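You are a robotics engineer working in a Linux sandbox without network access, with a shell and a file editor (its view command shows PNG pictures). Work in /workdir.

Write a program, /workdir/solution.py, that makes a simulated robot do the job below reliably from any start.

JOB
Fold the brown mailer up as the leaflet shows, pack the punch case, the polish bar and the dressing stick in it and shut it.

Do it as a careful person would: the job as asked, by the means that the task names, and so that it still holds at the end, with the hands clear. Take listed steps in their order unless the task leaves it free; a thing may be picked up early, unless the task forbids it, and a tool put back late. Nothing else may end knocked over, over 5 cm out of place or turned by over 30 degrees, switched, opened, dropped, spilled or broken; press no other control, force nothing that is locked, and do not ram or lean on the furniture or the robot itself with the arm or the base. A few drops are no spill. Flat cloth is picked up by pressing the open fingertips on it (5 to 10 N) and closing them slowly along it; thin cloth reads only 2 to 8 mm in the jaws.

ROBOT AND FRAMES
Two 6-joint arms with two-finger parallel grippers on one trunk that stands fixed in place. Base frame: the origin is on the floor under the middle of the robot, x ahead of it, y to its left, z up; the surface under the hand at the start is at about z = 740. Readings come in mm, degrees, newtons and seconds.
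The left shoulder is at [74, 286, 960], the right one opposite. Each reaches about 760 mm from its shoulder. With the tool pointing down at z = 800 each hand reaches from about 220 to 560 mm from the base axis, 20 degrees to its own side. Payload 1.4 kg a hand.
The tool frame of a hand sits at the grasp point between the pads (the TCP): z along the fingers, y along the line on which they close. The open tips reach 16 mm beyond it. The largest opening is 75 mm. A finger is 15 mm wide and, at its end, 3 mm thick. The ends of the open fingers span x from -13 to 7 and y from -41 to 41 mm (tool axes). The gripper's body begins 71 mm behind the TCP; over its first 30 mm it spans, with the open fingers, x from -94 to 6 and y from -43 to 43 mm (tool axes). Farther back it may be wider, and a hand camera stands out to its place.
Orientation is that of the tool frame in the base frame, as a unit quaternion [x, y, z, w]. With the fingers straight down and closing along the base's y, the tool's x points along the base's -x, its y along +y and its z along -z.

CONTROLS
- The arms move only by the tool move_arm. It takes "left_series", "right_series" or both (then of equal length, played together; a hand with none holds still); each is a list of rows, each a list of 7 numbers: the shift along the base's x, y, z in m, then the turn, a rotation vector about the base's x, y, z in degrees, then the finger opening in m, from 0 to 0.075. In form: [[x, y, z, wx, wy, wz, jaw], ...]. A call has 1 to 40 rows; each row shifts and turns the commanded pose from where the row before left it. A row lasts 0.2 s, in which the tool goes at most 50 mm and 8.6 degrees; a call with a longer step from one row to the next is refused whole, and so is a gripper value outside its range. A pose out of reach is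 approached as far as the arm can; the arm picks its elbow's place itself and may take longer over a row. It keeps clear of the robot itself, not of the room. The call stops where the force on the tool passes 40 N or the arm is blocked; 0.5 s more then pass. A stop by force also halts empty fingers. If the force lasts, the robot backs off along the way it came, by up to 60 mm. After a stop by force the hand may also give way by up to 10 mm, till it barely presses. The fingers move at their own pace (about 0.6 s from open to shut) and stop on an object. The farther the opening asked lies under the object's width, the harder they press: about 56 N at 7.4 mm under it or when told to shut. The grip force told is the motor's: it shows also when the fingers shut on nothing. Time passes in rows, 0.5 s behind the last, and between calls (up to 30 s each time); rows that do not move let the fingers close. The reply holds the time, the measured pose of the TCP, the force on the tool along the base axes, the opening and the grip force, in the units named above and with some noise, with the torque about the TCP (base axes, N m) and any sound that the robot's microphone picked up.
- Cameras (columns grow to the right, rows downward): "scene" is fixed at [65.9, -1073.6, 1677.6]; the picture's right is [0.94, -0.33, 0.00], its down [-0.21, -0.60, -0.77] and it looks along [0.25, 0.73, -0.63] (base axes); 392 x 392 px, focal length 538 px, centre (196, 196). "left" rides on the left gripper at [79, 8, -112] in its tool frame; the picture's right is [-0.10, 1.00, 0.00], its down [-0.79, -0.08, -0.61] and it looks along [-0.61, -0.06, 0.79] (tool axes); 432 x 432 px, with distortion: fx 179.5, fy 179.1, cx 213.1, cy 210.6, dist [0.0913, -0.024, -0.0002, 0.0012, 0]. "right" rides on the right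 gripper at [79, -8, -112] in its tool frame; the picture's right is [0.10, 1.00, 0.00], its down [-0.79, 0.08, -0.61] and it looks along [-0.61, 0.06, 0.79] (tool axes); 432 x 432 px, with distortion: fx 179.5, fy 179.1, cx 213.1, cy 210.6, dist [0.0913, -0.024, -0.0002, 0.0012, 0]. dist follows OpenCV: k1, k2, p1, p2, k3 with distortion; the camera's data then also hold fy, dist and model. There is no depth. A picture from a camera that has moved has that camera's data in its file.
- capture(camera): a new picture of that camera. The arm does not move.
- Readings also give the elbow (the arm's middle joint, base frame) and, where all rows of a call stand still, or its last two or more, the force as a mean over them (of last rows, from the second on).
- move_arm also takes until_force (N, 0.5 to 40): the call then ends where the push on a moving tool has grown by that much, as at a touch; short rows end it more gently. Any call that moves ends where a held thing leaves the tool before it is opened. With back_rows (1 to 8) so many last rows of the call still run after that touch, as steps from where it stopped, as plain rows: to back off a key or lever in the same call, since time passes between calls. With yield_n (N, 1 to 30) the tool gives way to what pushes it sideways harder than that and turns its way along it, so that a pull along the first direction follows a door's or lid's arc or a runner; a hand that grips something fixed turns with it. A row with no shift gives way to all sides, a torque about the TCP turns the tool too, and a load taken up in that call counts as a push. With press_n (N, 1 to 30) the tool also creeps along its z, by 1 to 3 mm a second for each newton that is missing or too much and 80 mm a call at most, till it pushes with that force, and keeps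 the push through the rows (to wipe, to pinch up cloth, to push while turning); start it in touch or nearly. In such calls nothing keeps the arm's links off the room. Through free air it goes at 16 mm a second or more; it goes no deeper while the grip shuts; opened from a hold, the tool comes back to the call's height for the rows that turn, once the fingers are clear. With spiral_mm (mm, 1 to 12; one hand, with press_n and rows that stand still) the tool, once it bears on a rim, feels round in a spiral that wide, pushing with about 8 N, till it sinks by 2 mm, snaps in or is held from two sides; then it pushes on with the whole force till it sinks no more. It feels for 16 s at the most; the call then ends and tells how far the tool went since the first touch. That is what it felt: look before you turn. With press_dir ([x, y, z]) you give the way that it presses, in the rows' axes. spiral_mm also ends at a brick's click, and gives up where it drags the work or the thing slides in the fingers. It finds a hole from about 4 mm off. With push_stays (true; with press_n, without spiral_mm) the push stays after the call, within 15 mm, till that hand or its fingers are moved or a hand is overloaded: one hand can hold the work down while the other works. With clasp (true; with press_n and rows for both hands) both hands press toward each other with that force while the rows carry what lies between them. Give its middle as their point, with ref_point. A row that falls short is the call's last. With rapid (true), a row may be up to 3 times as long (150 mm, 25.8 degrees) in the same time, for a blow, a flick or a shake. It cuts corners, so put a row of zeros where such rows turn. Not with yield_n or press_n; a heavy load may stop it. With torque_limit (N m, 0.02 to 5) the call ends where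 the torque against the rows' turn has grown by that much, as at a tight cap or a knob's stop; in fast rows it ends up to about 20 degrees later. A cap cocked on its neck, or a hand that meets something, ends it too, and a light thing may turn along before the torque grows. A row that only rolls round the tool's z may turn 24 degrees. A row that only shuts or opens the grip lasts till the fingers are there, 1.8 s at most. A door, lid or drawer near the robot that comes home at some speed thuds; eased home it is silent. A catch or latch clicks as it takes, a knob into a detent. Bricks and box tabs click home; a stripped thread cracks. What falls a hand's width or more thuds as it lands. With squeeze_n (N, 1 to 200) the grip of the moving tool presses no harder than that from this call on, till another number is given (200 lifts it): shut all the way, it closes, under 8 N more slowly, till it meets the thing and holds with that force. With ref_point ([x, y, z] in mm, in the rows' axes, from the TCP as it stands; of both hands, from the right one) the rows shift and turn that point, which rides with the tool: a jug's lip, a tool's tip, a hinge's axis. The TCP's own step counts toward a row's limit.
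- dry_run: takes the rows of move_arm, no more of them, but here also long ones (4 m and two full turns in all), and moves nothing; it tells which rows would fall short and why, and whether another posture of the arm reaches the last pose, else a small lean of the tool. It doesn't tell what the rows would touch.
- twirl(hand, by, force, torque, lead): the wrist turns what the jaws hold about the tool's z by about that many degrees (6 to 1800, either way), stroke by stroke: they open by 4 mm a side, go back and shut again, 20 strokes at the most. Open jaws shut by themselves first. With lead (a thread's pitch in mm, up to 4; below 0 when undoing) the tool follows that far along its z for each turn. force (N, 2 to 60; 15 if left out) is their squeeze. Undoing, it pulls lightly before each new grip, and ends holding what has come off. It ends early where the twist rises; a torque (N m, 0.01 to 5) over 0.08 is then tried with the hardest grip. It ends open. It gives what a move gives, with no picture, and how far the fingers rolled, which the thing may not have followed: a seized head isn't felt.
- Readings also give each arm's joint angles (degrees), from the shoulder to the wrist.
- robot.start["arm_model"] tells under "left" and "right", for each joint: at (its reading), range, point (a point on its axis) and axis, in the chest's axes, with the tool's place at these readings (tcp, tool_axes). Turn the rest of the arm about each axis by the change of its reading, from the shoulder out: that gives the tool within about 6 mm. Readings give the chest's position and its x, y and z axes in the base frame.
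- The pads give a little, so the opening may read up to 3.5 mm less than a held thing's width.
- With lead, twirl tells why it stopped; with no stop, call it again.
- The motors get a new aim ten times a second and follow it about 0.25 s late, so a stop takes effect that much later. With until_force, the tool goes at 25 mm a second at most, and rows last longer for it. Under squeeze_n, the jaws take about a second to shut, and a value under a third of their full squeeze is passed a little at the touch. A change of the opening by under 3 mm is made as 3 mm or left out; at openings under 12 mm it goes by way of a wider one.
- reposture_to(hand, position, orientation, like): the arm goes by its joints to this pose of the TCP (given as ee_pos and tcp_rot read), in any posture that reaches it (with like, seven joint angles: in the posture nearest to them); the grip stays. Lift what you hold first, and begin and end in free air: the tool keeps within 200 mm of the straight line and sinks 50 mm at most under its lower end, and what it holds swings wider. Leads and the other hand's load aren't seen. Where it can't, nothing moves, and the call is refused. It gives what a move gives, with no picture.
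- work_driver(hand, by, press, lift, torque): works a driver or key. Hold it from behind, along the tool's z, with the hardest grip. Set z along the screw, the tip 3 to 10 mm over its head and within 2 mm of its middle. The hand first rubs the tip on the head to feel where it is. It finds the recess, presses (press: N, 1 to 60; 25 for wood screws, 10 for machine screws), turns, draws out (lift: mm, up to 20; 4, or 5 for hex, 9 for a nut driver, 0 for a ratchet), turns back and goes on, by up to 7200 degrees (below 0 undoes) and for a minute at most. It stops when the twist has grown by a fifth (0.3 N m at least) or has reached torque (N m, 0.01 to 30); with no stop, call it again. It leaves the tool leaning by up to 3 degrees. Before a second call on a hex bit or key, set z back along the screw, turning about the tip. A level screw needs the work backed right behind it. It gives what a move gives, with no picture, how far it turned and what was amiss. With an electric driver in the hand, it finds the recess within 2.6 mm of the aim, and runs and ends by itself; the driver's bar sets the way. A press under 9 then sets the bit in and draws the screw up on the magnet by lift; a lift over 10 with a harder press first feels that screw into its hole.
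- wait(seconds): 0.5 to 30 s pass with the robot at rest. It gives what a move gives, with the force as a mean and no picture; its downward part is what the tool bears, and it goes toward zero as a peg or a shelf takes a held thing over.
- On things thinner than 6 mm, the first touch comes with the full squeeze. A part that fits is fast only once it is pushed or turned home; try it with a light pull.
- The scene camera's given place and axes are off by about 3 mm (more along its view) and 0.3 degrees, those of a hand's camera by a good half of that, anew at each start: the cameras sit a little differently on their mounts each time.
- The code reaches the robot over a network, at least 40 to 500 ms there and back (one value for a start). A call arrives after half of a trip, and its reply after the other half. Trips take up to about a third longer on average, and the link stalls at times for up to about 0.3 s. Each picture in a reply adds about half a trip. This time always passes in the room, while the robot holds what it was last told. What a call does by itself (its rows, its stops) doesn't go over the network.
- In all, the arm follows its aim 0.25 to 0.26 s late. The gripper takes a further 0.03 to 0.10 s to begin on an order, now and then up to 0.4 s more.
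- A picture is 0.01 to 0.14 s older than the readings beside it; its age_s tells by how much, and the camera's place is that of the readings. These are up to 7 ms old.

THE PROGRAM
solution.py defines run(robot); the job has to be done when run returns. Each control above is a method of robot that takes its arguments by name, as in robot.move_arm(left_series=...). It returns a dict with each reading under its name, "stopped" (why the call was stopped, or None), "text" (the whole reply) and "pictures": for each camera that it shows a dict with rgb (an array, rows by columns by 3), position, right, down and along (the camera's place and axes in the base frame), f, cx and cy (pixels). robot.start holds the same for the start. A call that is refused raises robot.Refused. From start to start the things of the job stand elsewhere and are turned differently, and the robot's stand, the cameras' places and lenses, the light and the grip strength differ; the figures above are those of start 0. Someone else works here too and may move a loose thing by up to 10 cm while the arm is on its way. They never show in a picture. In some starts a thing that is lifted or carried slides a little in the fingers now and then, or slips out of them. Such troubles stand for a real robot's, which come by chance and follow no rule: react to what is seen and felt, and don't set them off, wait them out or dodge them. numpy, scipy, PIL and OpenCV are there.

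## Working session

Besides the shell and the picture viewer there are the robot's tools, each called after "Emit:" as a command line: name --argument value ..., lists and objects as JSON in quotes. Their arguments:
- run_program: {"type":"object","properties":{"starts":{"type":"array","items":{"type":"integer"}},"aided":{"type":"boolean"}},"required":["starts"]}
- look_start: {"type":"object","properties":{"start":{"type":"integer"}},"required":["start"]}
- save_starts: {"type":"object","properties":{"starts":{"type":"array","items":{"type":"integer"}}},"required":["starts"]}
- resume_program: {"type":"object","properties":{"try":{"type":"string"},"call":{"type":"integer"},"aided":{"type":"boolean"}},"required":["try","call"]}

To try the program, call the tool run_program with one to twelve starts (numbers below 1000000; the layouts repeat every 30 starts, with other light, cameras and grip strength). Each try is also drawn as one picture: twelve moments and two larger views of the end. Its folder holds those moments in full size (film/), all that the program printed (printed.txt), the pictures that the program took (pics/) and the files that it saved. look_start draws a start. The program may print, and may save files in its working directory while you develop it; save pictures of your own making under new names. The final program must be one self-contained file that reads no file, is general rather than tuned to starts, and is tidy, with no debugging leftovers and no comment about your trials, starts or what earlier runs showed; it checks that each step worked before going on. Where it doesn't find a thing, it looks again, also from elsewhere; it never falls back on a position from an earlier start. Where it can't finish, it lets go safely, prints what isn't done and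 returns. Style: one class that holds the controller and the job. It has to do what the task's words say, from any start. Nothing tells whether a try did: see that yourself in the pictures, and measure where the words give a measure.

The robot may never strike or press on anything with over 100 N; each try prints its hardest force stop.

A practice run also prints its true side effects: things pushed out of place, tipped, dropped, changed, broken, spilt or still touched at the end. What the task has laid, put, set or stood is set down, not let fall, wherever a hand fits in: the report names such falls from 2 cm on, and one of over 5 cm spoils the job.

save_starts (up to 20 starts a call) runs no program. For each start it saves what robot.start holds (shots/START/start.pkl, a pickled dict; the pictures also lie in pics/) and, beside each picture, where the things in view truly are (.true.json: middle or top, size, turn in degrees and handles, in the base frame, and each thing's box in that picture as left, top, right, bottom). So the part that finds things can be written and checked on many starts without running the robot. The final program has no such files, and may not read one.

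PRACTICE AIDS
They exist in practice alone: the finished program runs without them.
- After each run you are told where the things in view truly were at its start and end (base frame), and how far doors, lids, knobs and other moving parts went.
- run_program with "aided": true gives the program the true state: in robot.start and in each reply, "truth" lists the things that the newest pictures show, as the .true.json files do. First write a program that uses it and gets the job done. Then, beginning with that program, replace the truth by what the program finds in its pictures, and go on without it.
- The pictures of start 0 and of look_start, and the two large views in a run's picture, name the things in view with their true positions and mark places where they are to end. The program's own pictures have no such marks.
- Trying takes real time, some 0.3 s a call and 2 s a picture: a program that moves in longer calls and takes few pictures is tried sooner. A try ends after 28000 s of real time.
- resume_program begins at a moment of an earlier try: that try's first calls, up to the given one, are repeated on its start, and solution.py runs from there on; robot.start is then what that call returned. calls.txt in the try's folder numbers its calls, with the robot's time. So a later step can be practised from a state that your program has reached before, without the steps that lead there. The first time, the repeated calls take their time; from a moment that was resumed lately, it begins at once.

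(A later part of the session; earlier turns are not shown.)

```bash
cd /workdir && wc -l src/*.py && cat src/a_head.py src/c_arm.py
```

```text
  322 src/a_head.py
  334 src/b_pics.py
  132 src/c_arm.py
  106 src/d_eye.py
  474 src/e_fold.py
  152 src/f_pack.py
  133 src/g_job.py
 1653 total
"""Folds the brown mailer as its leaflet shows, packs three things in it and shuts it.

Lengths are in mm, angles in degrees, forces in N and moments in N m.  A side is +1 (left) or -1
(right) and names a hand as well as a half of the mailer.  The mailer frame lies on the table under
the middle of the mailer's bottom, with x toward the lid and y to the left.
"""
import re
from collections import Counter, namedtuple
from contextlib import suppress
from itertools import permutations, product

import cv2
import numpy as np
from scipy.linalg import block_diag
from scipy.optimize import least_squares
from scipy.spatial.transform import Rotation

SIDES = (1, -1)
HAND = {1: "left", -1: "right"}
TABLE = 740.0
UP = np.array([0.0, 0.0, 1.0])
ZERO = np.zeros(3)
EYE = np.eye(3)
CELL = 5.0                       # the floor map, of where the table is free, has cells of this size
CELLS = np.stack(np.meshgrid(np.arange(80, 900, CELL), np.arange(-600, 601, CELL), [TABLE], indexing="ij"), -1)[:, :, 0]


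def rot(vector):
    return cv2.Rodrigues(np.radians(np.asarray(vector, float)))[0]


def rot_vector(matrix):
    return Rotation.from_matrix(matrix).as_rotvec(degrees=True)


def rx(angle):
    return rot((angle, 0, 0))


def ry(angle):
    return rot((0, angle, 0))


def rz(angle):
    return rot((0, 0, angle))


def sin(angle):
    return np.sin(np.radians(angle))


def cos(angle):
    return np.cos(np.radians(angle))


def bearing(x, y):
    return np.degrees(np.arctan2(y, x))


def norm(vectors):
    return np.linalg.norm(vectors, axis=-1)


def unit(vectors):
    return vectors / (norm(vectors)[..., None] + 1e-9)


def sweep(start, end, step):
    """Evenly spaced values after start, up to and including end."""
    return np.linspace(start, end, int(np.ceil(abs(end - start) / step + 1e-6)) + 1)[1:]


# ---------------------------------------------------------------------------------------- the arms

DOWN = np.diag([-1.0, 1.0, -1.0])
TIP = (-1, 0, 16)                # middle of the shut fingertips, in tool axes
CORNER = (7, 0, 16)              # their corner on the camera's side
ON_PACK = (-15, 0, 16)           # where the middle of a held pack is
UPPER_ARM, FOREARM, ELBOW_KINK, WRIST = 264.0, 252.24, 13.76, 74.0
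JOINT_LOW = np.array([-148, -88, 20, -88, 2, -118])
JOINT_HIGH = np.array([173, 118, 175, 88, 178, 118])
STIFFNESS = np.radians([80, 80, 80, 10, 10, 10])             # N m for each degree
STICTION = np.array([0.20, 0.40, 0.28, 0.26, 0.26, 0.22])    # what a joint trails by
FLEX = np.array([0, 0.04, 0.04, 0.28, 0.6, 0.1])             # degrees for each N m, beyond what the motor reads
HANG = np.array([0, 0.08, 0.03, 0.14, 0.06, 0.25])           # the play that weight takes up
BACKLASH = np.array([0.11, 0.04, 0.05, 0.05, 0.01, 0.04])    # the play that motion takes up
WEIGHTS = np.array([11.3, 6.2, 7.0, 6.9])                    # at the elbow, the wrist's two joints and the hand
# Likely size of an arm's errors: joint zeros, shift and turn of its foot, shift and turn of its camera.
ARM_ERROR = np.array([0.5, 1, 1, 2, 2, 2] + [6] * 3 + [0.5] * 3 + [2] * 3 + [0.2] * 3)

# Poses from which the hands picture the flat blank: fingertip x, y, z, lean back, lean out, turn.
SURVEY = [(370, 190, 930, 8, 35, 0), (300, 80, 900, -10, 70, 30), (340, 240, 810, -10, 40, 70),
          (400, 200, 820, -10, -10, 30), (300, 160, 940, 10, -10, 10), (400, 100, 820, 40, 10, 30),
          (380, 100, 820, 40, 40, -90), (340, 160, 900, 20, 0, -120), (400, 390, 950, 0, 0, -90),
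          (380, 120, 820, 10, 60, -110), (320, 160, 860, 30, 70, -30), (400, 280, 860, 40, 70, 30),
          (420, 160, 820, -10, 10, -50)]
# Poses from which they keep track of the mailer; at the last they wait.
LOOKOUTS = [(360, 230, 930, 10, 22, -75), (290, 130, 900, 25, 15, -20), SURVEY[0]]
SEARCH = [(400, 390, 950, 0, 0, -90), (370, 260, 950, 15, 10, -90), (370, 300, 930, 30, 0, 0), (300, 300, 930, -10, 0, 0)]

# Where a hand is to be.  jaw None keeps the opening; load is the force and moment it is to exert.
Pose = namedtuple("Pose", "tcp axes jaw load", defaults=(None, np.zeros(6)))
# A hand's picture, with the links' angles and the camera's given place and axes in the tool frame.
Shot = namedtuple("Shot", "side q picture mount mount_axes")


def arm_foot(side):
    return np.array([60.0, 300.0 * side, 960.0])


def arm_chain(side, q):
    """A point on each joint's axis, the axes, and the tool's place and axes at these joint angles."""
    swing = rz(-side * q[0])
    shoulder = arm_foot(side) + swing @ (20, 0, 0)
    elbow = shoulder + swing @ ry(q[1]) @ UP * UPPER_ARM
    pitch = elbow + swing @ ry(q[1] + q[2] - ELBOW_KINK) @ UP * FOREARM
    pitched = swing @ ry(q[1] + q[2] + q[3] - 180)
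    wrist = pitch - pitched[:, 2] * WRIST
    tilted = pitched @ rx(side * (q[4] - 90))
    tool = tilted @ rz(side * q[5]) @ DOWN
    points = np.array([arm_foot(side), shoulder, elbow, pitch, wrist, wrist])
    axes = np.array([-side * UP, *[swing[:, 1]] * 3, side * pitched[:, 0], side * tilted[:, 2]])
    return points, axes, wrist + tool @ (44, 0, 166.3), tool


def tool_at(side, q):
    return arm_chain(side, q)[2:]


def joints_for(side, tcp, axes):
    """Joint angles for a tool pose; beyond the arm's reach, those of the stretched arm."""
    wrist = tcp - axes @ (44, 0, 166.3) - arm_foot(side)
    swing = bearing(*wrist[:2])
    pitch, tilt, roll = Rotation.from_matrix(rz(-swing) @ axes @ DOWN).as_euler("YXZ", degrees=True)
    out, high = norm(wrist[:2]) - 20 + WRIST * sin(pitch), wrist[2] + WRIST * cos(pitch)
    bend = (out ** 2 + high ** 2 - UPPER_ARM ** 2 - FOREARM ** 2) / (2 * UPPER_ARM * FOREARM)
    bend = np.degrees(np.arccos(np.clip(bend, -1, 1)))
    shoulder = bearing(high, out) - bearing(UPPER_ARM + FOREARM * cos(bend), FOREARM * sin(bend))
    elbow = bend + ELBOW_KINK
    return np.array([-side * swing, shoulder, elbow, pitch + 180 - shoulder - elbow,
                     90 + side * tilt, side * roll])


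def joint_room(side, pose):
    """How far the nearest joint is from its end at this pose."""
    q = joints_for(side, pose.tcp, pose.axes)
    return min((q - JOINT_LOW).min(), (JOINT_HIGH - q).min())


def sag(side, q):
    """How far the links hang beyond what the motors read."""
    points, axes, tcp, tool = arm_chain(side, q)
    loads = np.vstack([points[2:5], tcp + tool @ (-40, 0, -90)])
    levers = np.array([WEIGHTS[first:] @ (loads[first:] - point) for first, point in zip((0, 0, 1, 2, 3, 3), points)])
    torque = (levers[:, 0] * axes[:, 1] - levers[:, 1] * axes[:, 0]) / 1000
    return FLEX * torque + HANG * np.tanh(torque / 0.1)


def true_tool(side, q, error):
    """Where the tool really is when the links stand at q."""
    tcp, axes = tool_at(side, q + error[:6])
    turn = rot(error[9:12])
    return arm_foot(side) + turn @ (tcp - arm_foot(side)) + error[6:9], turn @ axes


def true_camera(shot, error):
    """Where a hand's camera really was for a shot, and its axes."""
    tcp, axes = true_tool(shot.side, shot.q, error)
    return tcp + axes @ (shot.mount + error[12:15]), axes @ rot(error[15:]) @ shot.mount_axes


def hand_pose(point, turn=EYE, jaw=None, spot=TIP, force=ZERO, moment=ZERO):
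    """The hand, turned from straight down, with its spot (tool axes) at point and exerting force there."""
    axes = turn @ DOWN
    lever = axes @ spot
    return Pose(np.asarray(point) - lever, axes, jaw, np.r_[force, moment + np.cross(lever, force) / 1000])


def posture(side, x, y, z, back, out, yaw, jaw=0):
    """A pose told for the left hand and mirrored for the right."""
    return hand_pose((x, y * side, z), ry(-back) @ rx(-side * out) @ rz(side * yaw), jaw)


def drawn_back(pose, distance):
    return Pose(pose.tcp - distance * pose.axes[:, 2], pose.axes, pose.jaw)


def lifted(pose, height):
    return Pose(pose.tcp + height * UP, pose.axes, pose.jaw)


# -------------------------------------------------------------------------------------- the mailer

HALF = 1.5                       # half the card's thickness
Panel = namedtuple("Panel", "parent hinge axis outline")
Frames = namedtuple("Frames", "turns shifts")


def draw_blank():
    """The panels of the flat blank, parents first.  A positive angle folds a panel up."""
    def whole(left):
        return left + [(x, -y) for x, y in left[::-1]]

    panels = {
        "base": (None, (0, 0), (0, 0), whole([(-59, 98), (59, 98)])),
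        "front": ("base", (-59, 0), (0, 1),
                  whole([(-121.5, 0.5), (-124.4, 7.1), (-131.5, 10), (-131.5, 95), (-59, 95)])),
        "back": ("base", (59, 0), (0, -1), whole([(59, 95), (131.7, 95)])),
        "lid": ("back", (131.7, 0), (0, -1), whole([(131.7, 87.3), (246.7, 87.3)])),
        "tuck": ("lid", (246.7, 0), (0, -1), whole([(246.7, 85), (290, 83), (305, 78), (311, 70), (313, 60)])),
    }
    ear = [(130, 95), (127.5, 125), (113.5, 150.3), (65, 150.3), (61.5, 146.5), (61.5, 95)]
    wing = [(133.5, 87.3), (135.5, 100), (140, 110), (147, 120), (157, 131), (170, 143), (181, 152),
            (216, 152), (238, 87.3)]
    inner = [(56, 178.2), (54.3, 249.3), (41, 249.3), (41, 253), (21, 253), (21, 249.3)]
    halves = {
        "front ear": ("front", 95, [(-x, y) for x, y in ear]),
        "back ear": ("back", 95, ear),
        "wing": ("lid", 87.3, wing),
        "outer": ("base", 98, [(-59.7, 98), (-59.7, 171.3), (59.7, 171.3), (59.7, 98)]),
        "top": ("outer", 171.3, [(-57, 171.3), (-57, 178.2), (57, 178.2), (57, 171.3)]),
        "inner": ("top", 178.2, inner + [(-x, y) for x, y in inner[::-1]]),
    }
    for side in SIDES:
        for name, (parent, hinge, outline) in halves.items():
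            panels[name, side] = ((parent, side) if parent in halves else parent, (0, side * hinge), (side, 0),
                                  [(x, side * y) for x, y in outline])
    return {name: Panel(parent, np.array([*hinge, HALF]), np.array([*axis, 0.0]), np.array(outline, float))
            for name, (parent, hinge, axis, outline) in panels.items()}


PANELS = draw_blank()
NUMBER = {name: number for number, name in enumerate(PANELS)}
CREASES = list(PANELS)[1:]
FLAT = dict.fromkeys(CREASES, 0.0)
LOCKED = {"outer": 90.0, "top": 87.0, "inner": 93.0, "front ear": 90.0, "back ear": 90.0}
# The packs in the order of the task, with their length, width and height.
PACKS = {"punch case": (125, 42, 17), "polish bar": (110, 36, 17), "dressing stick": (100, 25, 17)}
# How the hand leans back, leans out and turns while it pushes an ear in, by the ear's angle.
EAR_LEANS = {"back": [(-20, 0, 35, 30), (45, 5, 35, 35), (90, 22, 32, 52), (130, 30, 30, 65), (155, 32, 30, 70)],
             "front": [(-20, 10, 25, 55), (45, 10, 22, 58), (90, 8, 20, 65), (155, 2, 22, 70)]}
WALL_UP, EAR_IN, WING_IN, LID_SHUT = 62, 68, 78, 80          # angles from which a fold counts as made


def wall_moment(angle):
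    return 0.0052 * (0.4 * angle + 8)


def lid_moment(angle):
    return np.interp(angle, (0, 13, 60, 90), (0, 0.16, 0.19, 0.25))


def tuck_moment(angle):
    """What it takes to bend the tuck flap on from where its first bend left it."""
    return np.interp(angle, (40, 79, 114), (0, 0.22, 0.26))


def mailer_frame(place):
    return rz(place[2]), np.array([place[0], place[1], TABLE])


def panel_frames(place, angles):
    """For each panel the turn and shift that take its points of the flat blank to the base frame.

    With its back wall only a little bent, the blank rests on its heavier end, the lid.
    """
    def hinged(name, parent, angle):
        fold, hinge = rot(PANELS[name].axis * angle), PANELS[name].hinge
        return parent[0] @ fold, parent[0] @ (hinge - fold @ hinge) + parent[1]

    frames = {"base": hinged("back", mailer_frame(place), -angles["back"] * (0 < angles["back"] < 35))}
    for name in CREASES:
        frames[name] = hinged(name, frames[PANELS[name].parent], angles[name])
    return Frames(*map(np.array, zip(*frames.values())))


def placed(frames, panels, points):
    """Where points of the flat blank are, each on the panel of that number."""
    return np.einsum("nij,nj->ni", frames.turns[panels], points) + frames.shifts[panels]


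def lineage(name):
    """The creases that move a panel."""
    return [] if name == "base" else [name] + lineage(PANELS[name].parent)


def rim_samples(outline, step):
    """Points along a polygon and the outward normals there."""
    winding = np.sign(cv2.contourArea(outline.astype(np.float32), True))
    points, normals = [], []
    for a, b in zip(outline, np.roll(outline, -1, 0)):
        count = round(norm(b - a) / step)
        points += [[*(a + (b - a) * (i + 0.5) / count), HALF] for i in range(count)]
        normals += [winding * unit(np.array([b[1] - a[1], a[0] - b[0], 0]))] * count
    return np.array(points), np.array(normals)


def draw_stencil():
    """The flat blank in cells of 1 mm, by y and x from -STENCIL_MIDDLE on, each with its panel's number."""
    stencil = np.full((2 * STENCIL_MIDDLE + 1,) * 2, 255, np.uint8)
    for name, panel in PANELS.items():
        cv2.fillPoly(stencil, [np.int32(np.round(16 * (panel.outline + STENCIL_MIDDLE)))], NUMBER[name], shift=4)
    return stencil


STENCIL_MIDDLE = 320
STENCIL = draw_stencil()
RIM, RIM_OUT = map(np.vstack, zip(*[rim_samples(panel.outline, 6) for panel in PANELS.values()]))
RIM_PANEL = np.repeat(range(len(PANELS)), [len(rim_samples(panel.outline, 6)[0]) for panel in PANELS.values()])
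CORNERS = np.insert(np.vstack([panel.outline for panel in PANELS.values()]), 2, HALF, axis=1)
CORNER_PANEL = np.repeat(range(len(PANELS)), [len(panel.outline) for panel in PANELS.values()])


def first_hit(eye, points, frames):
    """The panel (-1: none) that the ray from eye through each point meets first, and how far along."""
    start, ray = (eye - frames.shifts[:, None]) @ frames.turns, (points - eye) @ frames.turns
    along = (HALF - start[..., 2]) / (ray[..., 2] + 1e-9)
    x, y = (np.clip(start[..., i] + along * ray[..., i] + STENCIL_MIDDLE + 0.5, 0, 2 * STENCIL_MIDDLE).astype(int)
            for i in (0, 1))
    along[(STENCIL[y, x] != np.arange(len(PANELS))[:, None]) | (along < 0)] = np.inf
    return np.where(along.min(0) < np.inf, along.argmin(0), -1), along.min(0)

class Packer:
    """Drives the two arms, keeps track of the mailer and the packs, and does the job."""

    def __init__(self, robot):
        self.robot, self.reading = robot, robot.start
        self.error = {side: np.zeros(len(ARM_ERROR)) for side in SIDES}
        self.aim, self.sent, self.trend, self.trim = {}, {}, {}, {}
        for side in SIDES:
            self.take_over(side)
        self.clicks, self.busy = 0, 1
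        self.place, self.angles = np.array([340.0, 0.0, 0.0]), dict(FLAT)
        self.packs, self.packed, self.clicked, self.locked = {}, [], [], []
        self.lead, self.stations, self.floor = -1, {}, None
        self.tries = Counter()

    # ---------------------------------------------------------------------------------- controller

    def read_tool(self, side):
        return (np.array(self.reading[HAND[side] + "_ee_pos"]),
                Rotation.from_quat(self.reading[HAND[side] + "_tcp_rot"]).as_matrix())

    def opening(self, side):
        return self.reading[HAND[side] + "_gripper_width"]

    def joints(self, side):
        return joints_for(side, *self.read_tool(side)) - BACKLASH * self.trend[side]

    def links(self, side):
        return self.joints(side) + sag(side, self.joints(side))

    def pose(self, side):
        return Pose(*true_tool(side, self.links(side), self.error[side]))

    def joints_to(self, side, pose):
        """What the joints read when the hand is truly at this pose."""
        error, foot = self.error[side], arm_foot(side)
        back = rot(-error[9:12])
        q = joints_for(side, foot + back @ (pose.tcp - error[6:9] - foot), back @ pose.axes) - error[:6]
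        return q - sag(side, q)

    def take_over(self, side):
        """Goes on from where the hand is measured to be, as the robot does after a stop."""
        jaw = self.aim[side].jaw if side in self.aim else self.opening(side)
        self.trend[side], self.trim[side] = np.zeros(6), np.zeros(6)
        self.aim[side], self.sent[side] = self.pose(side)._replace(jaw=jaw), self.read_tool(side)

    def catch_up(self, side):
        """Where a free hand has come to rest shows how far the robot's command has strayed from the one sent."""
        (tcp, axes), (sent, sent_axes) = tool_at(side, self.joints(side) + STICTION * self.trend[side]), self.sent[side]
        share = np.interp(norm(tcp - sent), (3, 10), (0.3, 1))
        self.sent[side] = sent + share * (tcp - sent), rot(share * rot_vector(axes @ sent_axes.T)) @ sent_axes

    def row_to(self, side, pose):
        """The next row.  It leads the soft joints by what friction and the load hold them back."""
        q = self.joints_to(side, pose)
        self.trend[side] = np.clip(self.trend[side] + 10 * (q - self.joints_to(side, self.aim[side])), -1, 1)
        points, axes, tcp, _ = arm_chain(side, q)
        torque = np.cross(axes, (tcp - points) / 1000) @ pose.load[:3] + axes @ pose.load[3:]
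        lead = STICTION * self.trend[side] + self.trim[side] + torque / STIFFNESS
        tcp, axes = tool_at(side, np.clip(q + lead, JOINT_LOW, JOINT_HIGH))
        shift, turn = tcp - self.sent[side][0], rot_vector(axes @ self.sent[side][1].T)
        self.aim[side], self.sent[side] = pose, (tcp, axes)
        return np.r_[shift / 1000, turn, np.clip(pose.jaw, 0, 75) / 1000]

    def play(self, steps, squeeze=None):
        """Runs each hand through its poses, one to a row.  Raises when the arm meets something hard."""
        options = {} if squeeze is None else {"squeeze_n": squeeze}
        done, count = 0, max(map(len, steps.values()))
        while done < count:
            series, marks = {side: [] for side in steps}, []
            while done < count and len(marks) < 32:
                rows = {side: self.row_to(side, poses[min(done, len(poses) - 1)]) for side, poses in steps.items()}
                parts = 1 + int(max(max(norm(row[:3]) / 0.048, norm(row[3:6]) / 8.4) for row in rows.values()))
                done += 1
                marks += [done] * parts
                for side, row in rows.items():
                    series[side] += [[*(row[:6] / parts), row[6]]] * parts
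            self.reading = self.robot.move_arm(
                **{HAND[side] + "_series": rows for side, rows in series.items()}, **options)
            text, stopped = self.reading["text"], self.reading["stopped"]
            self.clicks += "click" in text
            if stopped or "out of reach" in text:
                for side in SIDES:
                    if side in steps or f"({HAND[side]} hand)" in text:
                        self.take_over(side)
                row = re.search(r"stopped in row (\d+).*left the tool", text)
                if stopped and not row:
                    raise RuntimeError(f"the arm was stopped: {stopped}")
                if row:
                    done = marks[min(int(row[1]), len(marks)) - 1]

    def move(self, side, *path, other=(), speed=35, rows=None, hold=0, squeeze=None):
        """Moves a hand (and the other one with it) in straight lines, at speed mm a row or in rows rows each."""
        steps, self.busy = {}, side
        for hand, poses in ((side, path), (-side, other)):
            start = self.aim[hand]
            for end in poses:
                shift, turn = end.tcp - start.tcp, rot_vector(end.axes @ start.axes.T)
                load, jaw = end.load - start.load, start.jaw if end.jaw is None else end.jaw
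                count = rows or int(np.ceil(max(1, norm(shift) / speed, norm(turn) / 7 + norm(load[:3]) / 5)))
                steps.setdefault(hand, []).extend(
                    Pose(start.tcp + u * shift, rot(u * turn) @ start.axes, jaw, start.load + u * load)
                    for u in np.linspace(0, 1, count + 1)[1:])
                start = steps[hand][-1]
        self.play({hand: poses + poses[-1:] * hold for hand, poses in steps.items()}, squeeze)

    def travel(self, side, *path, other=(), hold=0):
        """Moves through free air, joint by joint."""
        steps = {}
        for hand, poses in ((side, path), (-side, other)):
            start = self.aim[hand]
            for end in poses:
                self.trim[hand] = np.zeros(6)
                q0, q1 = joints_for(hand, *start[:2]), joints_for(hand, *end[:2])
                count = 1 + int(max(abs(q1 - q0).max() / 7, norm(end.tcp - start.tcp) / 35))
                jaw = start.jaw if end.jaw is None else end.jaw
                steps.setdefault(hand, []).extend(
                    Pose(*tool_at(hand, q), jaw) for q in np.linspace(q0, q1, count + 1)[1:])
                start = steps[hand][-1]
        self.play({hand: poses + poses[-1:] * hold for hand, poses in steps.items()})

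    def settle(self, side):
        """Corrects, in free air, what the hand is off its aim, coming up to it anew each time."""
        aim = self.aim[side]
        for _ in range(3):
            if norm(self.pose(side).tcp - aim.tcp) > 1.5:
                self.trim[side] += 0.7 * (self.joints_to(side, aim) - self.joints(side))
                self.move(side, *[drawn_back(aim, distance) for distance in (6, 6, 3, 0)], rows=1, hold=1)

    def grip(self, side, jaw, squeeze=200, hold=3):
        self.move(side, self.aim[side]._replace(jaw=jaw), hold=hold, squeeze=squeeze)
```

```bash
cd /workdir && cat src/e_fold.py
```

```text
    # ---------------------------------------------------------------------------- holds on the card

    def at(self, point, turn=EYE, jaw=None, spot=TIP, force=ZERO, moment=ZERO):
        """Like hand_pose, in the mailer frame."""
        frame, origin = mailer_frame(self.place)
        return hand_pose(origin + frame @ point, frame @ turn, jaw, spot, frame @ force, frame @ moment)

    def tip(self, side):
        """Where a hand's fingertips are in the mailer frame."""
        (frame, origin), pose = mailer_frame(self.place), self.pose(side)
        return (pose.tcp + pose.axes @ TIP - origin) @ frame

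    def on_panel(self, name, angles, point, depth=HALF):
        """Where a point of the flat blank is at these crease angles, and its panel's axes (mailer frame)."""
        turn, shift = (part[NUMBER[name]] for part in panel_frames(ZERO, {**self.angles, **angles}))
        return turn @ (*point, depth) + shift - TABLE * UP, turn

    def face_grip(self, side, name, angles, point, azimuth, jaw=None, force=ZERO, through=None, moment=ZERO):
        """The jaws on both faces of a panel, the hand lying in its plane toward azimuth."""
        tip, turn = self.on_panel(name, angles, point)
        z, y = -rz(azimuth)[:, 0], -side * UP
        lever = ZERO if through is None else through - tip
        axes = turn @ np.column_stack([np.cross(y, z), y, z])
        return self.at(tip, axes @ DOWN, jaw, TIP, force, moment + np.cross(lever, force) / 1000)

    def poke(self, name, angles, point, turn, force=0.0, down=0.0):
        """The shut fingertips against a panel's outer face, pushing to fold it."""
        tip, axes = self.on_panel(name, angles, point, 0)
        inward, tool = axes[:, 2], turn @ DOWN
        tip = tip - inward * (8 * abs(tool[:, 0] @ inward) + 3 * abs(tool[:, 1] @ inward))
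        return self.at(tip, turn, 0, TIP, force * (inward - down * UP))

    def hold_down(self, side, point, turn, force, way=UP, spot=CORNER):
        """Sets the shut fingertips down along way and keeps them pressing.  Returns the way back."""
        def above(distance, press=0):
            return self.at(point + distance * way, turn, 0, spot, -press * UP)

        clear = min(115, 190 - 1.7 * point[2])
        self.travel(side, above(clear))
        self.move(side, above(8), speed=20)
        self.settle(side)
        self.move(side, above(0), above(0, force), speed=4, hold=1)
        return above(0), above(clear)

    def hold_bottom(self, side, force):
        """Holds the mailer by its bottom, reaching in under the standing lid."""
        turn = ry(-23) @ rx(-4 * side)
        return self.hold_down(side, np.array([-12, 37 * side, 2]), turn, force, turn[:, 2])

    def pinch(self, side, hinge, azimuth, length, top, tilt=0, inset=3, heavy=False):
        """Tips up a flat panel between one fingertip on its crease and one at its edge.

        Only friction holds the first fingertip, so it presses hard and the hand draws toward the crease.
        Returns the pose as a function of height, lean and opening, and whether the panel came along.
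        """
        landing, hard, squeeze, weight = (-3, 27, 16, 4) if heavy else (-2.2, 22, 12, 2.5)
        inward, shut = rz(azimuth)[:, 0], length - inset - 1.5
        point, wide = np.array([*hinge, 0]) - inset * inward, min(75, shut + 8)

        def pose(height, lean, jaw=None, span=wide, press=0, draw=0, lift=0):
            back = tilt + max(0, tilt) * max(0, lean - 10) / 15
            turn = rz(azimuth) @ ry(lean) @ rx(side * back) @ rz(90 * side)
            spot = ({1: 7, 0: -1, -1: -9}[np.sign(tilt)], -side * span / 2, 16)
            return self.at(point + height * UP, turn, jaw, spot, draw * inward - press * UP,
                           np.cross(turn[:, 1] * side * span, lift * UP) / 1000)

        def pinching(lean):
            return pose(0, lean, shut - 17, shut, np.interp(lean, (15, 45), (hard, 15)),
                        np.interp(lean, (15, 35), (4.5, 0)), np.interp(lean, (0, 7), (0, weight)))

        self.move(side, pose(30, landing, wide))
        self.move(side, pose(8, landing), speed=15)
        self.settle(side)
        self.move(side, pose(0, landing), pose(0, landing, None, wide, hard), speed=4, hold=1)
        self.move(side, *map(pinching, [landing] * 4 + [*sweep(landing, 0, 0.5)]), rows=1, squeeze=12)
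        self.move(side, *map(pinching, [0.5, 1, 2, 4, 7, *sweep(7, top, 5)]), squeeze=squeeze)
        return pose, self.reading[HAND[side] + "_gripper_force"] > 4

    # ------------------------------------------------------------------------------------- folding

    def slide_to(self, goal):
        """Slides the flat blank to a place with a fingertip on each side wall."""
        start, press = self.place.copy(), 7

        def pose(side, place, height=2, down=0.0, pull=ZERO):
            near = min(start[0] - side * 210 * sin(start[2]), goal[0] - side * 210 * sin(goal[2]))
            frame, origin = mailer_frame(place)
            return hand_pose(origin + frame @ (np.clip(270 - near, -15, 45), 210 * side, height),
                             rx(-8 * side) @ rz(-45 * side), 0, TIP, pull - down * UP)

        def both(*stages, **options):
            self.move(1, *[pose(1, *stage) for stage in stages],
                      other=[pose(-1, *stage) for stage in stages], **options)

        def path(side):
            way = pose(side, goal).tcp - pose(side, start).tcp
            return [pose(side, start + share * (goal - start), 2, press, 0.6 * press * way / max(6, norm(way)))
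                    for share in (0, *sweep(0, 1, 10 / farthest))]

        farthest = max(norm(pose(side, goal).tcp - pose(side, start).tcp) for side in SIDES)
        self.travel(1, pose(1, start, 110), other=[pose(-1, start, 110)])
        both((start, 14))
        both((start,), (start, 2, press), rows=3)
        self.move(1, *path(1), other=path(-1), rows=1, hold=2)
        both((goal, 2, press / 2), (goal,), (goal, 14), rows=2)
        both((goal, 110))
        self.place = np.array(goal, float)

    def carry_to(self, goal):
        """Takes the blank to a place by its standing front wall."""
        side = self.lead

        def pose(wall, jaw=None, out=0):
            return self.face_grip(-side, "front", {"front": wall}, (-104 - out, 40 * side), 180, jaw)

        self.travel(side, pose(self.angles["front"], 50, 75))
        self.move(side, pose(self.angles["front"]), speed=20)
        self.grip(side, 0, hold=4)
        if self.opening(side) > 1:
            self.place = np.array(goal, float)
            self.move(side, pose(88), speed=12, hold=1)
            self.angles["front"] = 84
        self.grip(side, 30, hold=2)
        self.move(side, pose(88, None, 75))

    def crease_front(self):
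        """Tips the front wall up far enough for a fingertip to get behind its edge."""
        side = self.lead
        self.travel(side, self.at((-97, 68 * side, 110), rz(90 * side), 75))
        pose, _ = self.pinch(side, (-59, 68 * side), 0, 72.5, 38)
        self.move(side, pose(3, 38, 75), hold=2, squeeze=200)
        self.move(side, pose(15, 27), pose(26, 5), pose(100, 0))
        self.angles["front"] = 13

    def raise_front(self):
        """Hooks the front wall up and presses it far over, so that it springs back to upright."""
        side, start, top = self.lead, self.angles["front"], 156

        def pose(angle, radius, depth=0.0, jaw=28.0, inward=0.0, onward=0.0, down=0.0, clear=0.0):
            out, over = -ry(angle)[:, 0], ry(angle)[:, 2]
            point = np.array([-59, 68 * side, HALF]) + radius * out - (HALF + clear) * over
            return self.at(point, rz(90 * side), jaw, (-1, side * jaw / 2, 16 - depth),
                           onward * over - inward * out - down * UP)

        def hook(angle, radius=72.5, share=1.0, clear=0.0):
            return pose(angle, radius, np.interp(angle, (60, 85), (9, 14)), np.interp(angle, (60, 85), (75, 28)),
                        share * np.interp(angle, (40, 80), (4, 0)), share * wall_moment(angle) / 0.0725, 0, clear)

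        start = min(start, 80)
        before = hook(start, 80, 0, 8 * sin(start))
        self.travel(side, lifted(before, 90), other=[self.at((20, -110 * side, 130), rx(25 * side), 0)])
        self.move(side, lifted(before, 12))
        release = self.hold_down(-side, np.array([28, 5 * side, 2]), rx(38 * side), 20)
        self.settle(side)
        self.move(side, before, speed=5)
        self.move(side, pose(start, 72.5, 9, before.jaw, 4 * (start < 60)), speed=4, hold=1)
        self.move(side, *[hook(angle) for angle in sweep(start, 85, 5)])
        self.move(side, *[pose(angle, 59, onward=wall_moment(angle) / 0.059) for angle in sweep(85, 135, 6)])
        self.move(side, pose(137, 59, onward=1, down=7), rows=3)
        self.move(-side, *release)
        self.move(side, pose(146, 59, onward=1, down=13), pose(top, 59, onward=1, down=21), rows=4, hold=2)
        self.move(side, *[pose(angle, 59, down=(angle - 83) / 10) for angle in (top, 148, 140, 132, 125)])
        self.move(side, *[pose(angle, 59) for angle in (110, 95, 85)], pose(85, 130), speed=30)
        self.angles.update({"front": 83, ("front ear", 1): -8, ("front ear", -1): -8})

    def raise_back(self):
        """One hand tips the back wall up, the other takes it by an ear and turns it far over."""
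        side, top = self.lead, 153
        start = self.angles["back"] if self.angles["back"] > 40 else 58
        ear = ("back ear", -side)

        def hold(angle, jaw=None, out=0, moment=0.0, down=0.0):
            bend = np.interp(angle, (58, 80, 105, 135, 145, 155), (5, 0, 0, -9, -19, -42))
            couple = moment / 0.118
            through = np.array([59 * (down - couple) / (down + couple + 1e-9), -95 * side, 0])
            return self.face_grip(-side, ear, {"back": angle, ear: bend}, (112 + 0.44 * out, -side * (131 + 0.9 * out)),
                                  -63 * side, jaw, -(couple + down) * UP, through)

        def turning(angle):
            binding = np.interp(angle, (137, 143, 155), (0, 0.25, 0.5))
            return hold(angle, None, 0, wall_moment(angle) + binding, np.interp(angle, (135, 145), (2, 5)))

        pinched = None
        if self.angles["back"] <= 40:
            self.travel(side, self.at((-20, 117 * side, 140), EYE, 75), self.at((90, 117 * side, 90), rz(-90 * side)))
            pinched, held = self.pinch(side, (59, 117 * side), 180, 69.5, start + 1, -3, 6, heavy=True)
            if not held:
                self.move(side, pinched(25, start), pinched(50, 0), pinched(100, 0, 75), squeeze=200)
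                self.angles["back"] += 6
                return
            self.angles["back"] = start
        self.travel(-side, hold(start, 36, 32))
        self.move(-side, hold(start), speed=20)
        self.grip(-side, 0)
        held = self.opening(-side) > 1
        if pinched:
            self.move(side, pinched(3, start, 75), other=[turning(start)], hold=2)
            self.move(side, pinched(25, start - 5), self.at((20, 215 * side, 130), rx(-25 * side) @ rz(-90 * side), 0))
        if held:
            self.move(-side, *map(turning, [*sweep(start, 135, 5), *sweep(135, top, 1.5)]), hold=2)
            self.move(-side, *[hold(angle, down=np.interp(angle, (85, 148), (0, 4)))
                               for angle in (top, *sweep(top, 86, 10))], hold=1)
            self.angles["back"] = 83
        self.grip(-side, 36, hold=2)
        self.move(-side, hold(86 if held else start, None, 32))

    def fold_ears(self, side):
        """Pushes the ears of one side far in, so that they come to rest square to their walls."""
        release = self.hold_bottom(-side, 15)
        for wall in ("back", "front"):
            if self.angles[wall + " ear", side] < EAR_IN:
                self.fold_ear(side, wall)
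        self.travel(side, self.lookout(side))
        self.move(-side, *release)

    def fold_ear(self, side, wall):
        name, (end, top) = (wall + " ear", side), {"back": (1, 166), "front": (-1, 155)}[wall]
        start, standing = self.angles[name] - 40, min(self.angles[wall], 84)
        stages, *leans = np.array(EAR_LEANS[wall]).T

        def pose(angle, height, force=0.0):
            back, out, yaw = (np.interp(angle, stages, lean) for lean in leans)
            return self.poke(name, {wall: standing, name: angle}, (end * (59 + height), 142 * side),
                             ry(-back) @ rx(-side * out) @ rz(side * yaw), force, 0.6 * (angle > 55))

        def push(angle):
            return 0.032 * (0.4 * max(angle, 0) + 8) * (angle > -5)

        self.travel(side, drawn_back(pose(start, 24), 100))
        self.move(side, pose(start, 24), speed=20)
        self.settle(side)
        self.move(side, *[pose(angle, np.interp(angle, (55, top), (24, 13)), push(angle))
                          for angle in [*sweep(start, 130, 6), *sweep(130, top, 4)]], hold=2)
        self.move(side, *[pose(angle, np.interp(angle, (95, top), (9, 13)), push(top) * (angle - 85) / (top - 85))
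                          for angle in sweep(top, 95, 7.5)], pose(72, 10), drawn_back(pose(72, 10), 100))
        self.angles[name] = 85

    def ear_grip(self, side, wall, angle, jaw=None, down=0):
        end = 1 if wall == "back" else -1
        point = np.array([59 * end, 96 * side, HALF]) + ry(-end * (angle - 78)) @ (-25 * end, 0, 47)
        turn = ry(-29 - end * (4 + 0.6 * (angle - 78)))
        return self.at(point, turn, jaw, TIP, -down * UP, np.array([0, -0.015 * end * down, 0]))

    def take_ear(self, side, wall):
        """Takes a standing wall by its ear, or by the side wall round it."""
        self.travel(side, drawn_back(self.ear_grip(side, wall, self.angles[wall], 40), 60))
        self.move(side, self.ear_grip(side, wall, self.angles[wall]), speed=20)
        self.grip(side, 0, 12, 4)

    def set_wall(self, side, wall, angle):
        """Turns a wall that is held by its ear, and holds the mailer down by it."""
        self.move(side, self.ear_grip(side, wall, angle, None, 4), rows=5, hold=1, squeeze=12)
        self.grip(side, 0, hold=1)

    def leave_ear(self, side):
        self.grip(side, 40, hold=3)
        self.move(side, drawn_back(self.aim[side], 60))

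    def stand_wall(self, side, wall):
        self.take_ear(side, wall)
        self.set_wall(side, wall, 94)
        self.angles[wall] = 82
        self.leave_ear(side)

    def on_side(self, side, outer, top, inner, radius):
        """A point on the face of the inner wall that lay on the table, and that face's inward normal."""
        angles = {("outer", side): outer, ("top", side): top, ("inner", side): inner}
        point, axes = self.on_panel(("inner", side), angles, (8, (178.2 + radius) * side), 0)
        return point, axes[:, 2]

    def inner_finger(self, side, point, tilt, jaw, force=ZERO, lean=33):
        turn = rz(side * 15 * min(1, tilt / 30) * (lean - 10) / 23) @ ry(-lean) @ rx(-side * tilt)
        return self.at(point, turn, jaw, (4 * (lean > 12), -side * jaw / 2, 16), force)

    def astride(self, side, top, inner, radius):
        """One finger behind the standing outer wall, the other on the inner wall."""
        point, inward = self.on_side(side, 88, top, inner, radius)
        wide = 101 - side * point[1]
        high = np.clip(point[2] - 35, 0, np.sqrt(max(75 ** 2 - wide ** 2, 0)))
        push = 2 * (inward[2] - side * inward[1])
        return self.inner_finger(side, point, bearing(wide, high), np.hypot(wide, high), push * UP)

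    def lift_side(self, side):
        """Gets the fingertips under a side wall's edge, raises it and opens the jaws over its top.

        The back wall leans open till then, or the foot of its ear would jam the side wall.
        """
        def pose(stage, radius, lean=33, clear=4, jaw=0):
            point, inward = self.on_side(side, *stage, radius)
            return self.inner_finger(side, point - clear * inward, 50, jaw, inward, lean)

        stages = [(3, 2, 18), (15, 5, 20), (30, 7, 22), (45, 8, 22), (65, 8, 22), (80, 8, 22)]
        self.move(side, self.inner_finger(side, (8, 262 * side, 7), 50, 0, lean=10), speed=20)
        self.move(side, self.inner_finger(side, (8, 235 * side, 6), 50, 0, lean=10), speed=8)
        self.move(side, *map(pose, stages, np.linspace(52, 44, 6), np.linspace(10, 33, 6)), speed=12)
        self.angles.update({("outer", side): 88, ("top", side): 30, ("inner", side): 30})
        if not self.locked:
            self.set_wall(-side, "back", 94)
        self.move(side, pose(stages[-1], 44, clear=2, jaw=75), hold=2)
        self.move(side, *[self.astride(side, *stage) for stage in ((30, 25, 44), (55, 28, 46), (75, 30, 48), (90, 35, 51))],
                  rows=3, squeeze=200)

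    def push_side(self, side):
        """Raises a side wall that was rolled before and has sprung open."""
        def pose(outer):
            tilt = min(115 - outer, 72)
            point = self.on_panel(("outer", side), {("outer", side): outer}, (8, 153 * side), 0)[0]
            return self.inner_finger(side, point + 75 * rx(-side * tilt) @ (0, -side, 0), tilt, 75)

        start = self.angles["outer", side] - 14
        self.move(side, drawn_back(pose(start), 50))
        self.move(side, *map(pose, [start, *sweep(start, 88, 10)]), speed=12, squeeze=200)

    def roll_side(self, side):
        """Raises a side wall, rolls its inner half in over the ears and presses the tabs home."""
        sprung = self.angles["outer", side] > 30 and self.angles["top", side] + self.angles["inner", side] > 70
        self.travel(side, self.inner_finger(side, (8, 270 * side, 60 + 60 * sprung), 50, 75 * sprung, lean=10))
        self.take_ear(-side, "back")
        self.set_wall(-side, "back", 87 if self.locked else 94 if sprung else 78)
        clicks, self.angles["back"] = self.clicks, 86
        (self.push_side if sprung else self.lift_side)(side)
        self.angles.update({(part, side): angle for part, angle in LOCKED.items()}, front=87, back=87)
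        closing = [(95, 48, 54), (95, 60, 56), (95, 72, 58), (92, 84, 58), (90, 90, 58)]
        self.move(side, *[self.astride(side, *stage) for stage in closing], rows=3)
        for jaw in (9.7, 9.2, 10.2):
            self.grip(side, 0)
            if self.opening(side) > 5:
                self.press_tabs(side, jaw)
            if self.clicks > clicks:
                self.clicked.append(side)
                self.grip(side, 30, hold=2)
                break
        else:
            opening = [(90, 90, 58), (60, 100, 50), (55, 70, 46), (45, 50, 44)]
            self.move(side, *[self.astride(side, *stage) for stage in opening], rows=3, squeeze=200)
            self.grip(side, 75, hold=1)
            self.angles.update({("outer", side): 48, ("top", side): 48, ("inner", side): 59})
        self.move(side, drawn_back(self.aim[side], 100), speed=20)
        self.leave_ear(-side)

    def crease_side(self, side):
        """Tips the inner half of a side wall up far enough for the fingertips to get under it."""
        self.travel(side, self.at((-42, 215 * side, 120), ry(-8), 75))
        pose, _ = self.pinch(side, (-42, 178.2 * side), -90 * side, 71.1, 39, 8)
        self.move(side, pose(3, 38, 75), hold=2, squeeze=200)
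        self.move(side, pose(16, 27), pose(50, 0))
        self.angles["inner", side] = 13

    def tab_press(self, side, height, jaw=None, palm=0):
        """The jaws astride a double wall, the palm bearing on its top."""
        turn = ry(-34)
        moment = np.cross(turn @ DOWN @ (7, 0, -87), -palm * UP) / 1000
        return self.at((10, 95 * side, height), turn, jaw, TIP, -palm * UP, moment)

    def press_tabs(self, side, jaw):
        self.move(side, self.tab_press(side, 17, 14), hold=2)
        self.move(side, self.tab_press(side, 13, jaw, 3), rows=3, hold=1)
        for palm in (10, 16, 21, 25):
            self.move(side, self.tab_press(side, max(7, self.tip(side)[2] - 4), None, palm), rows=3, hold=1)
            if self.reading[HAND[side] + "_force"][2] > 28:
                break
        self.move(side, self.tab_press(side, 12, None, 2), rows=3)

    def seat_side(self, side):
        """Presses the wall that was locked first fully home, now that the ends stand square."""
        above = drawn_back(self.tab_press(side, 17, 40), 100)
        self.travel(side, above)
        self.move(side, self.tab_press(side, 22), speed=20, squeeze=200)
        self.settle(side)
        self.press_tabs(side, 9.7)
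        self.grip(side, 30, hold=2)
        self.move(side, above, speed=20)

    # ------------------------------------------------------------------------------------ shutting

    def tuck_grip(self, side, bend=0.0, jaw=None, out=0, moment=0.0):
        point = np.array([287 + out * cos(55), side * (62 + out * sin(55))])
        return self.face_grip(side, "tuck", {"tuck": bend}, point, 55 * side, jaw, moment=np.array([0, -moment, 0]))

    def take_tuck(self, side):
        bend = self.angles["tuck"]
        self.travel(side, self.tuck_grip(side, bend, 40, 70))
        self.move(side, self.tuck_grip(side, bend, None, 15))
        self.settle(side)
        self.move(side, self.tuck_grip(side, bend), speed=10)
        self.grip(side, 0, hold=4)
        if self.opening(side) < 1:
            raise RuntimeError("the tuck flap is not in the jaws")

    def leave_tuck(self, side):
        self.grip(side, 30, hold=2)
        self.move(side, self.tuck_grip(side, self.angles["tuck"], None, 70))

    def fold_wing(self, side):
        """Pushes a wing of the lid far in while the other hand holds the lid by its tuck flap."""
        name, top = ("wing", side), 160
        start = self.angles[name] - 16

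        def pose(angle, force=0.0):
            back = np.interp(angle, (-15, 30, 90, 162), (-8, 3, 18, 42))
            return self.poke(name, {name: angle}, (198, 137.3 * side), ry(-back) @ rx(-45 * side) @ rz(65 * side), force)

        def push(angle):
            return 0.05 * (0.4 * max(angle, 0) + 8) * (angle > -5)

        self.take_tuck(-side)
        self.travel(side, drawn_back(pose(start), 60))
        self.move(side, pose(start), speed=20)
        self.move(side, *[pose(angle, push(angle)) for angle in [*sweep(start, 130, 8), *sweep(130, top, 3)]], hold=2)
        self.move(side, *[pose(angle, push(top) * max(0, angle - 88) / (top - 88)) for angle in sweep(top, 75, 12.5)],
                  drawn_back(pose(75), 60))
        self.angles[name] = 95
        self.leave_tuck(-side)

    def hold_wall(self, side):
        """Holds the box by the top of a side wall, clear of the lid's way."""
        return self.hold_down(side, np.array([-10, 96 * side, 77]), rx(-45 * side), 12, unit(np.array([0, 0.6 * side, 1])), TIP)

    def bend_tuck(self):
        side = -1
        release = self.hold_wall(-side)
        self.take_tuck(side)
        self.move(side, *[self.tuck_grip(side, bend, moment=0.22 * min(1, bend / 14))
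                          for bend in sweep(self.angles["tuck"], 80, 9)], hold=1)
        self.move(side, *[self.tuck_grip(side, bend, moment=tuck_moment(bend)) for bend in (70, 55, 42)])
        self.angles["tuck"] = 41
        self.leave_tuck(side)
        self.move(-side, *release)

    def shut_lid(self):
        """Takes lid and tuck flap in the fork of the jaws, leads the flap in and presses the lid down."""
        side, on_lid, on_tuck = -1, 42, 48
        hinge = np.array([59, -25, HALF]) + 72.7 * ry(-self.angles["back"])[:, 0]

        def way(angle):
            return np.array([-sin(angle), 0, cos(angle)])

        def touches(lid, tuck):
            fold = hinge + 115 * way(lid)
            return (fold - on_lid * way(lid) + HALF * way(lid - 90),
                    fold + on_tuck * way(lid + tuck) + HALF * way(lid + tuck - 90))

        def by_tuck(lid, tuck, lean, clear=0):
            across = 1000 * tuck_moment(tuck) / on_tuck
            along = (1000 * lid_moment(lid) - across * (on_tuck + 115 * cos(tuck))) / (115 * sin(tuck))
            point = touches(lid, tuck)[1] + (clear + 0.1 * max(0, 20 - lid)) * way(lid + tuck - 90)
            return self.at(point, ry(-lean) @ rx(max(0, 20 - 0.7 * lid)) @ rz(90), 75, (-1, 37.5, 16),
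                           across * way(lid + tuck + 90) + along * way(lid + tuck))

        def by_both(lid, tuck, narrower):
            back, front = touches(lid, tuck)
            middle, span = (back + front) / 2, back - front
            out = unit(middle - hinge)
            force = np.cross(out, (0, 1, 0)) * 1000 * lid_moment(lid) / norm(middle - hinge) - 4 * out
            return self.at(middle, ry(-bearing(span[0], span[2])) @ rz(90), norm(span) - narrower, TIP, force)

        def by_lid(lid, lean, force, jaw=75, clear=0):
            return self.at(touches(lid, 90)[0] + clear * way(lid - 90), ry(-lean) @ rz(90), jaw,
                           (-1, -jaw / 2, 16), force * way(lid + 90))

        release = self.hold_wall(-side)
        self.travel(side, self.at((-20, -140, 260), ry(-20) @ rx(25) @ rz(50), 75), by_tuck(0, 40, 18, 30))
        self.move(side, by_tuck(0, 40, 18, 2), speed=10)
        self.move(side, by_tuck(7, 50, 15), by_tuck(14, 59, 10), by_tuck(26, 64, 2), by_tuck(33, 74, -4), rows=3)
        self.angles.update(lid=40, tuck=100)
        self.move(side, by_both(36, 85, 0), by_both(40, 100, 2), by_both(44, 114, 6), rows=3, hold=2, squeeze=10)
        self.angles.update(lid=60, tuck=110)
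        self.move(side, by_both(52, 114, 6), by_both(58, 114, 6), by_both(63, 114, 6), rows=3)
        self.move(side, by_lid(66, 20, 3, 58), by_lid(72, 4, 4, 60), rows=3, squeeze=200)
        self.angles.update(lid=90, tuck=90)
        self.move(side, by_lid(80, -2, 5, 60), by_lid(88, -6, 7, 60), by_lid(90, -6, 12, 60), rows=3, hold=2)
        self.move(side, by_lid(90, -6, 0, 60), by_lid(90, -6, 0, 60, 70), rows=3)
        self.move(-side, *release)
```

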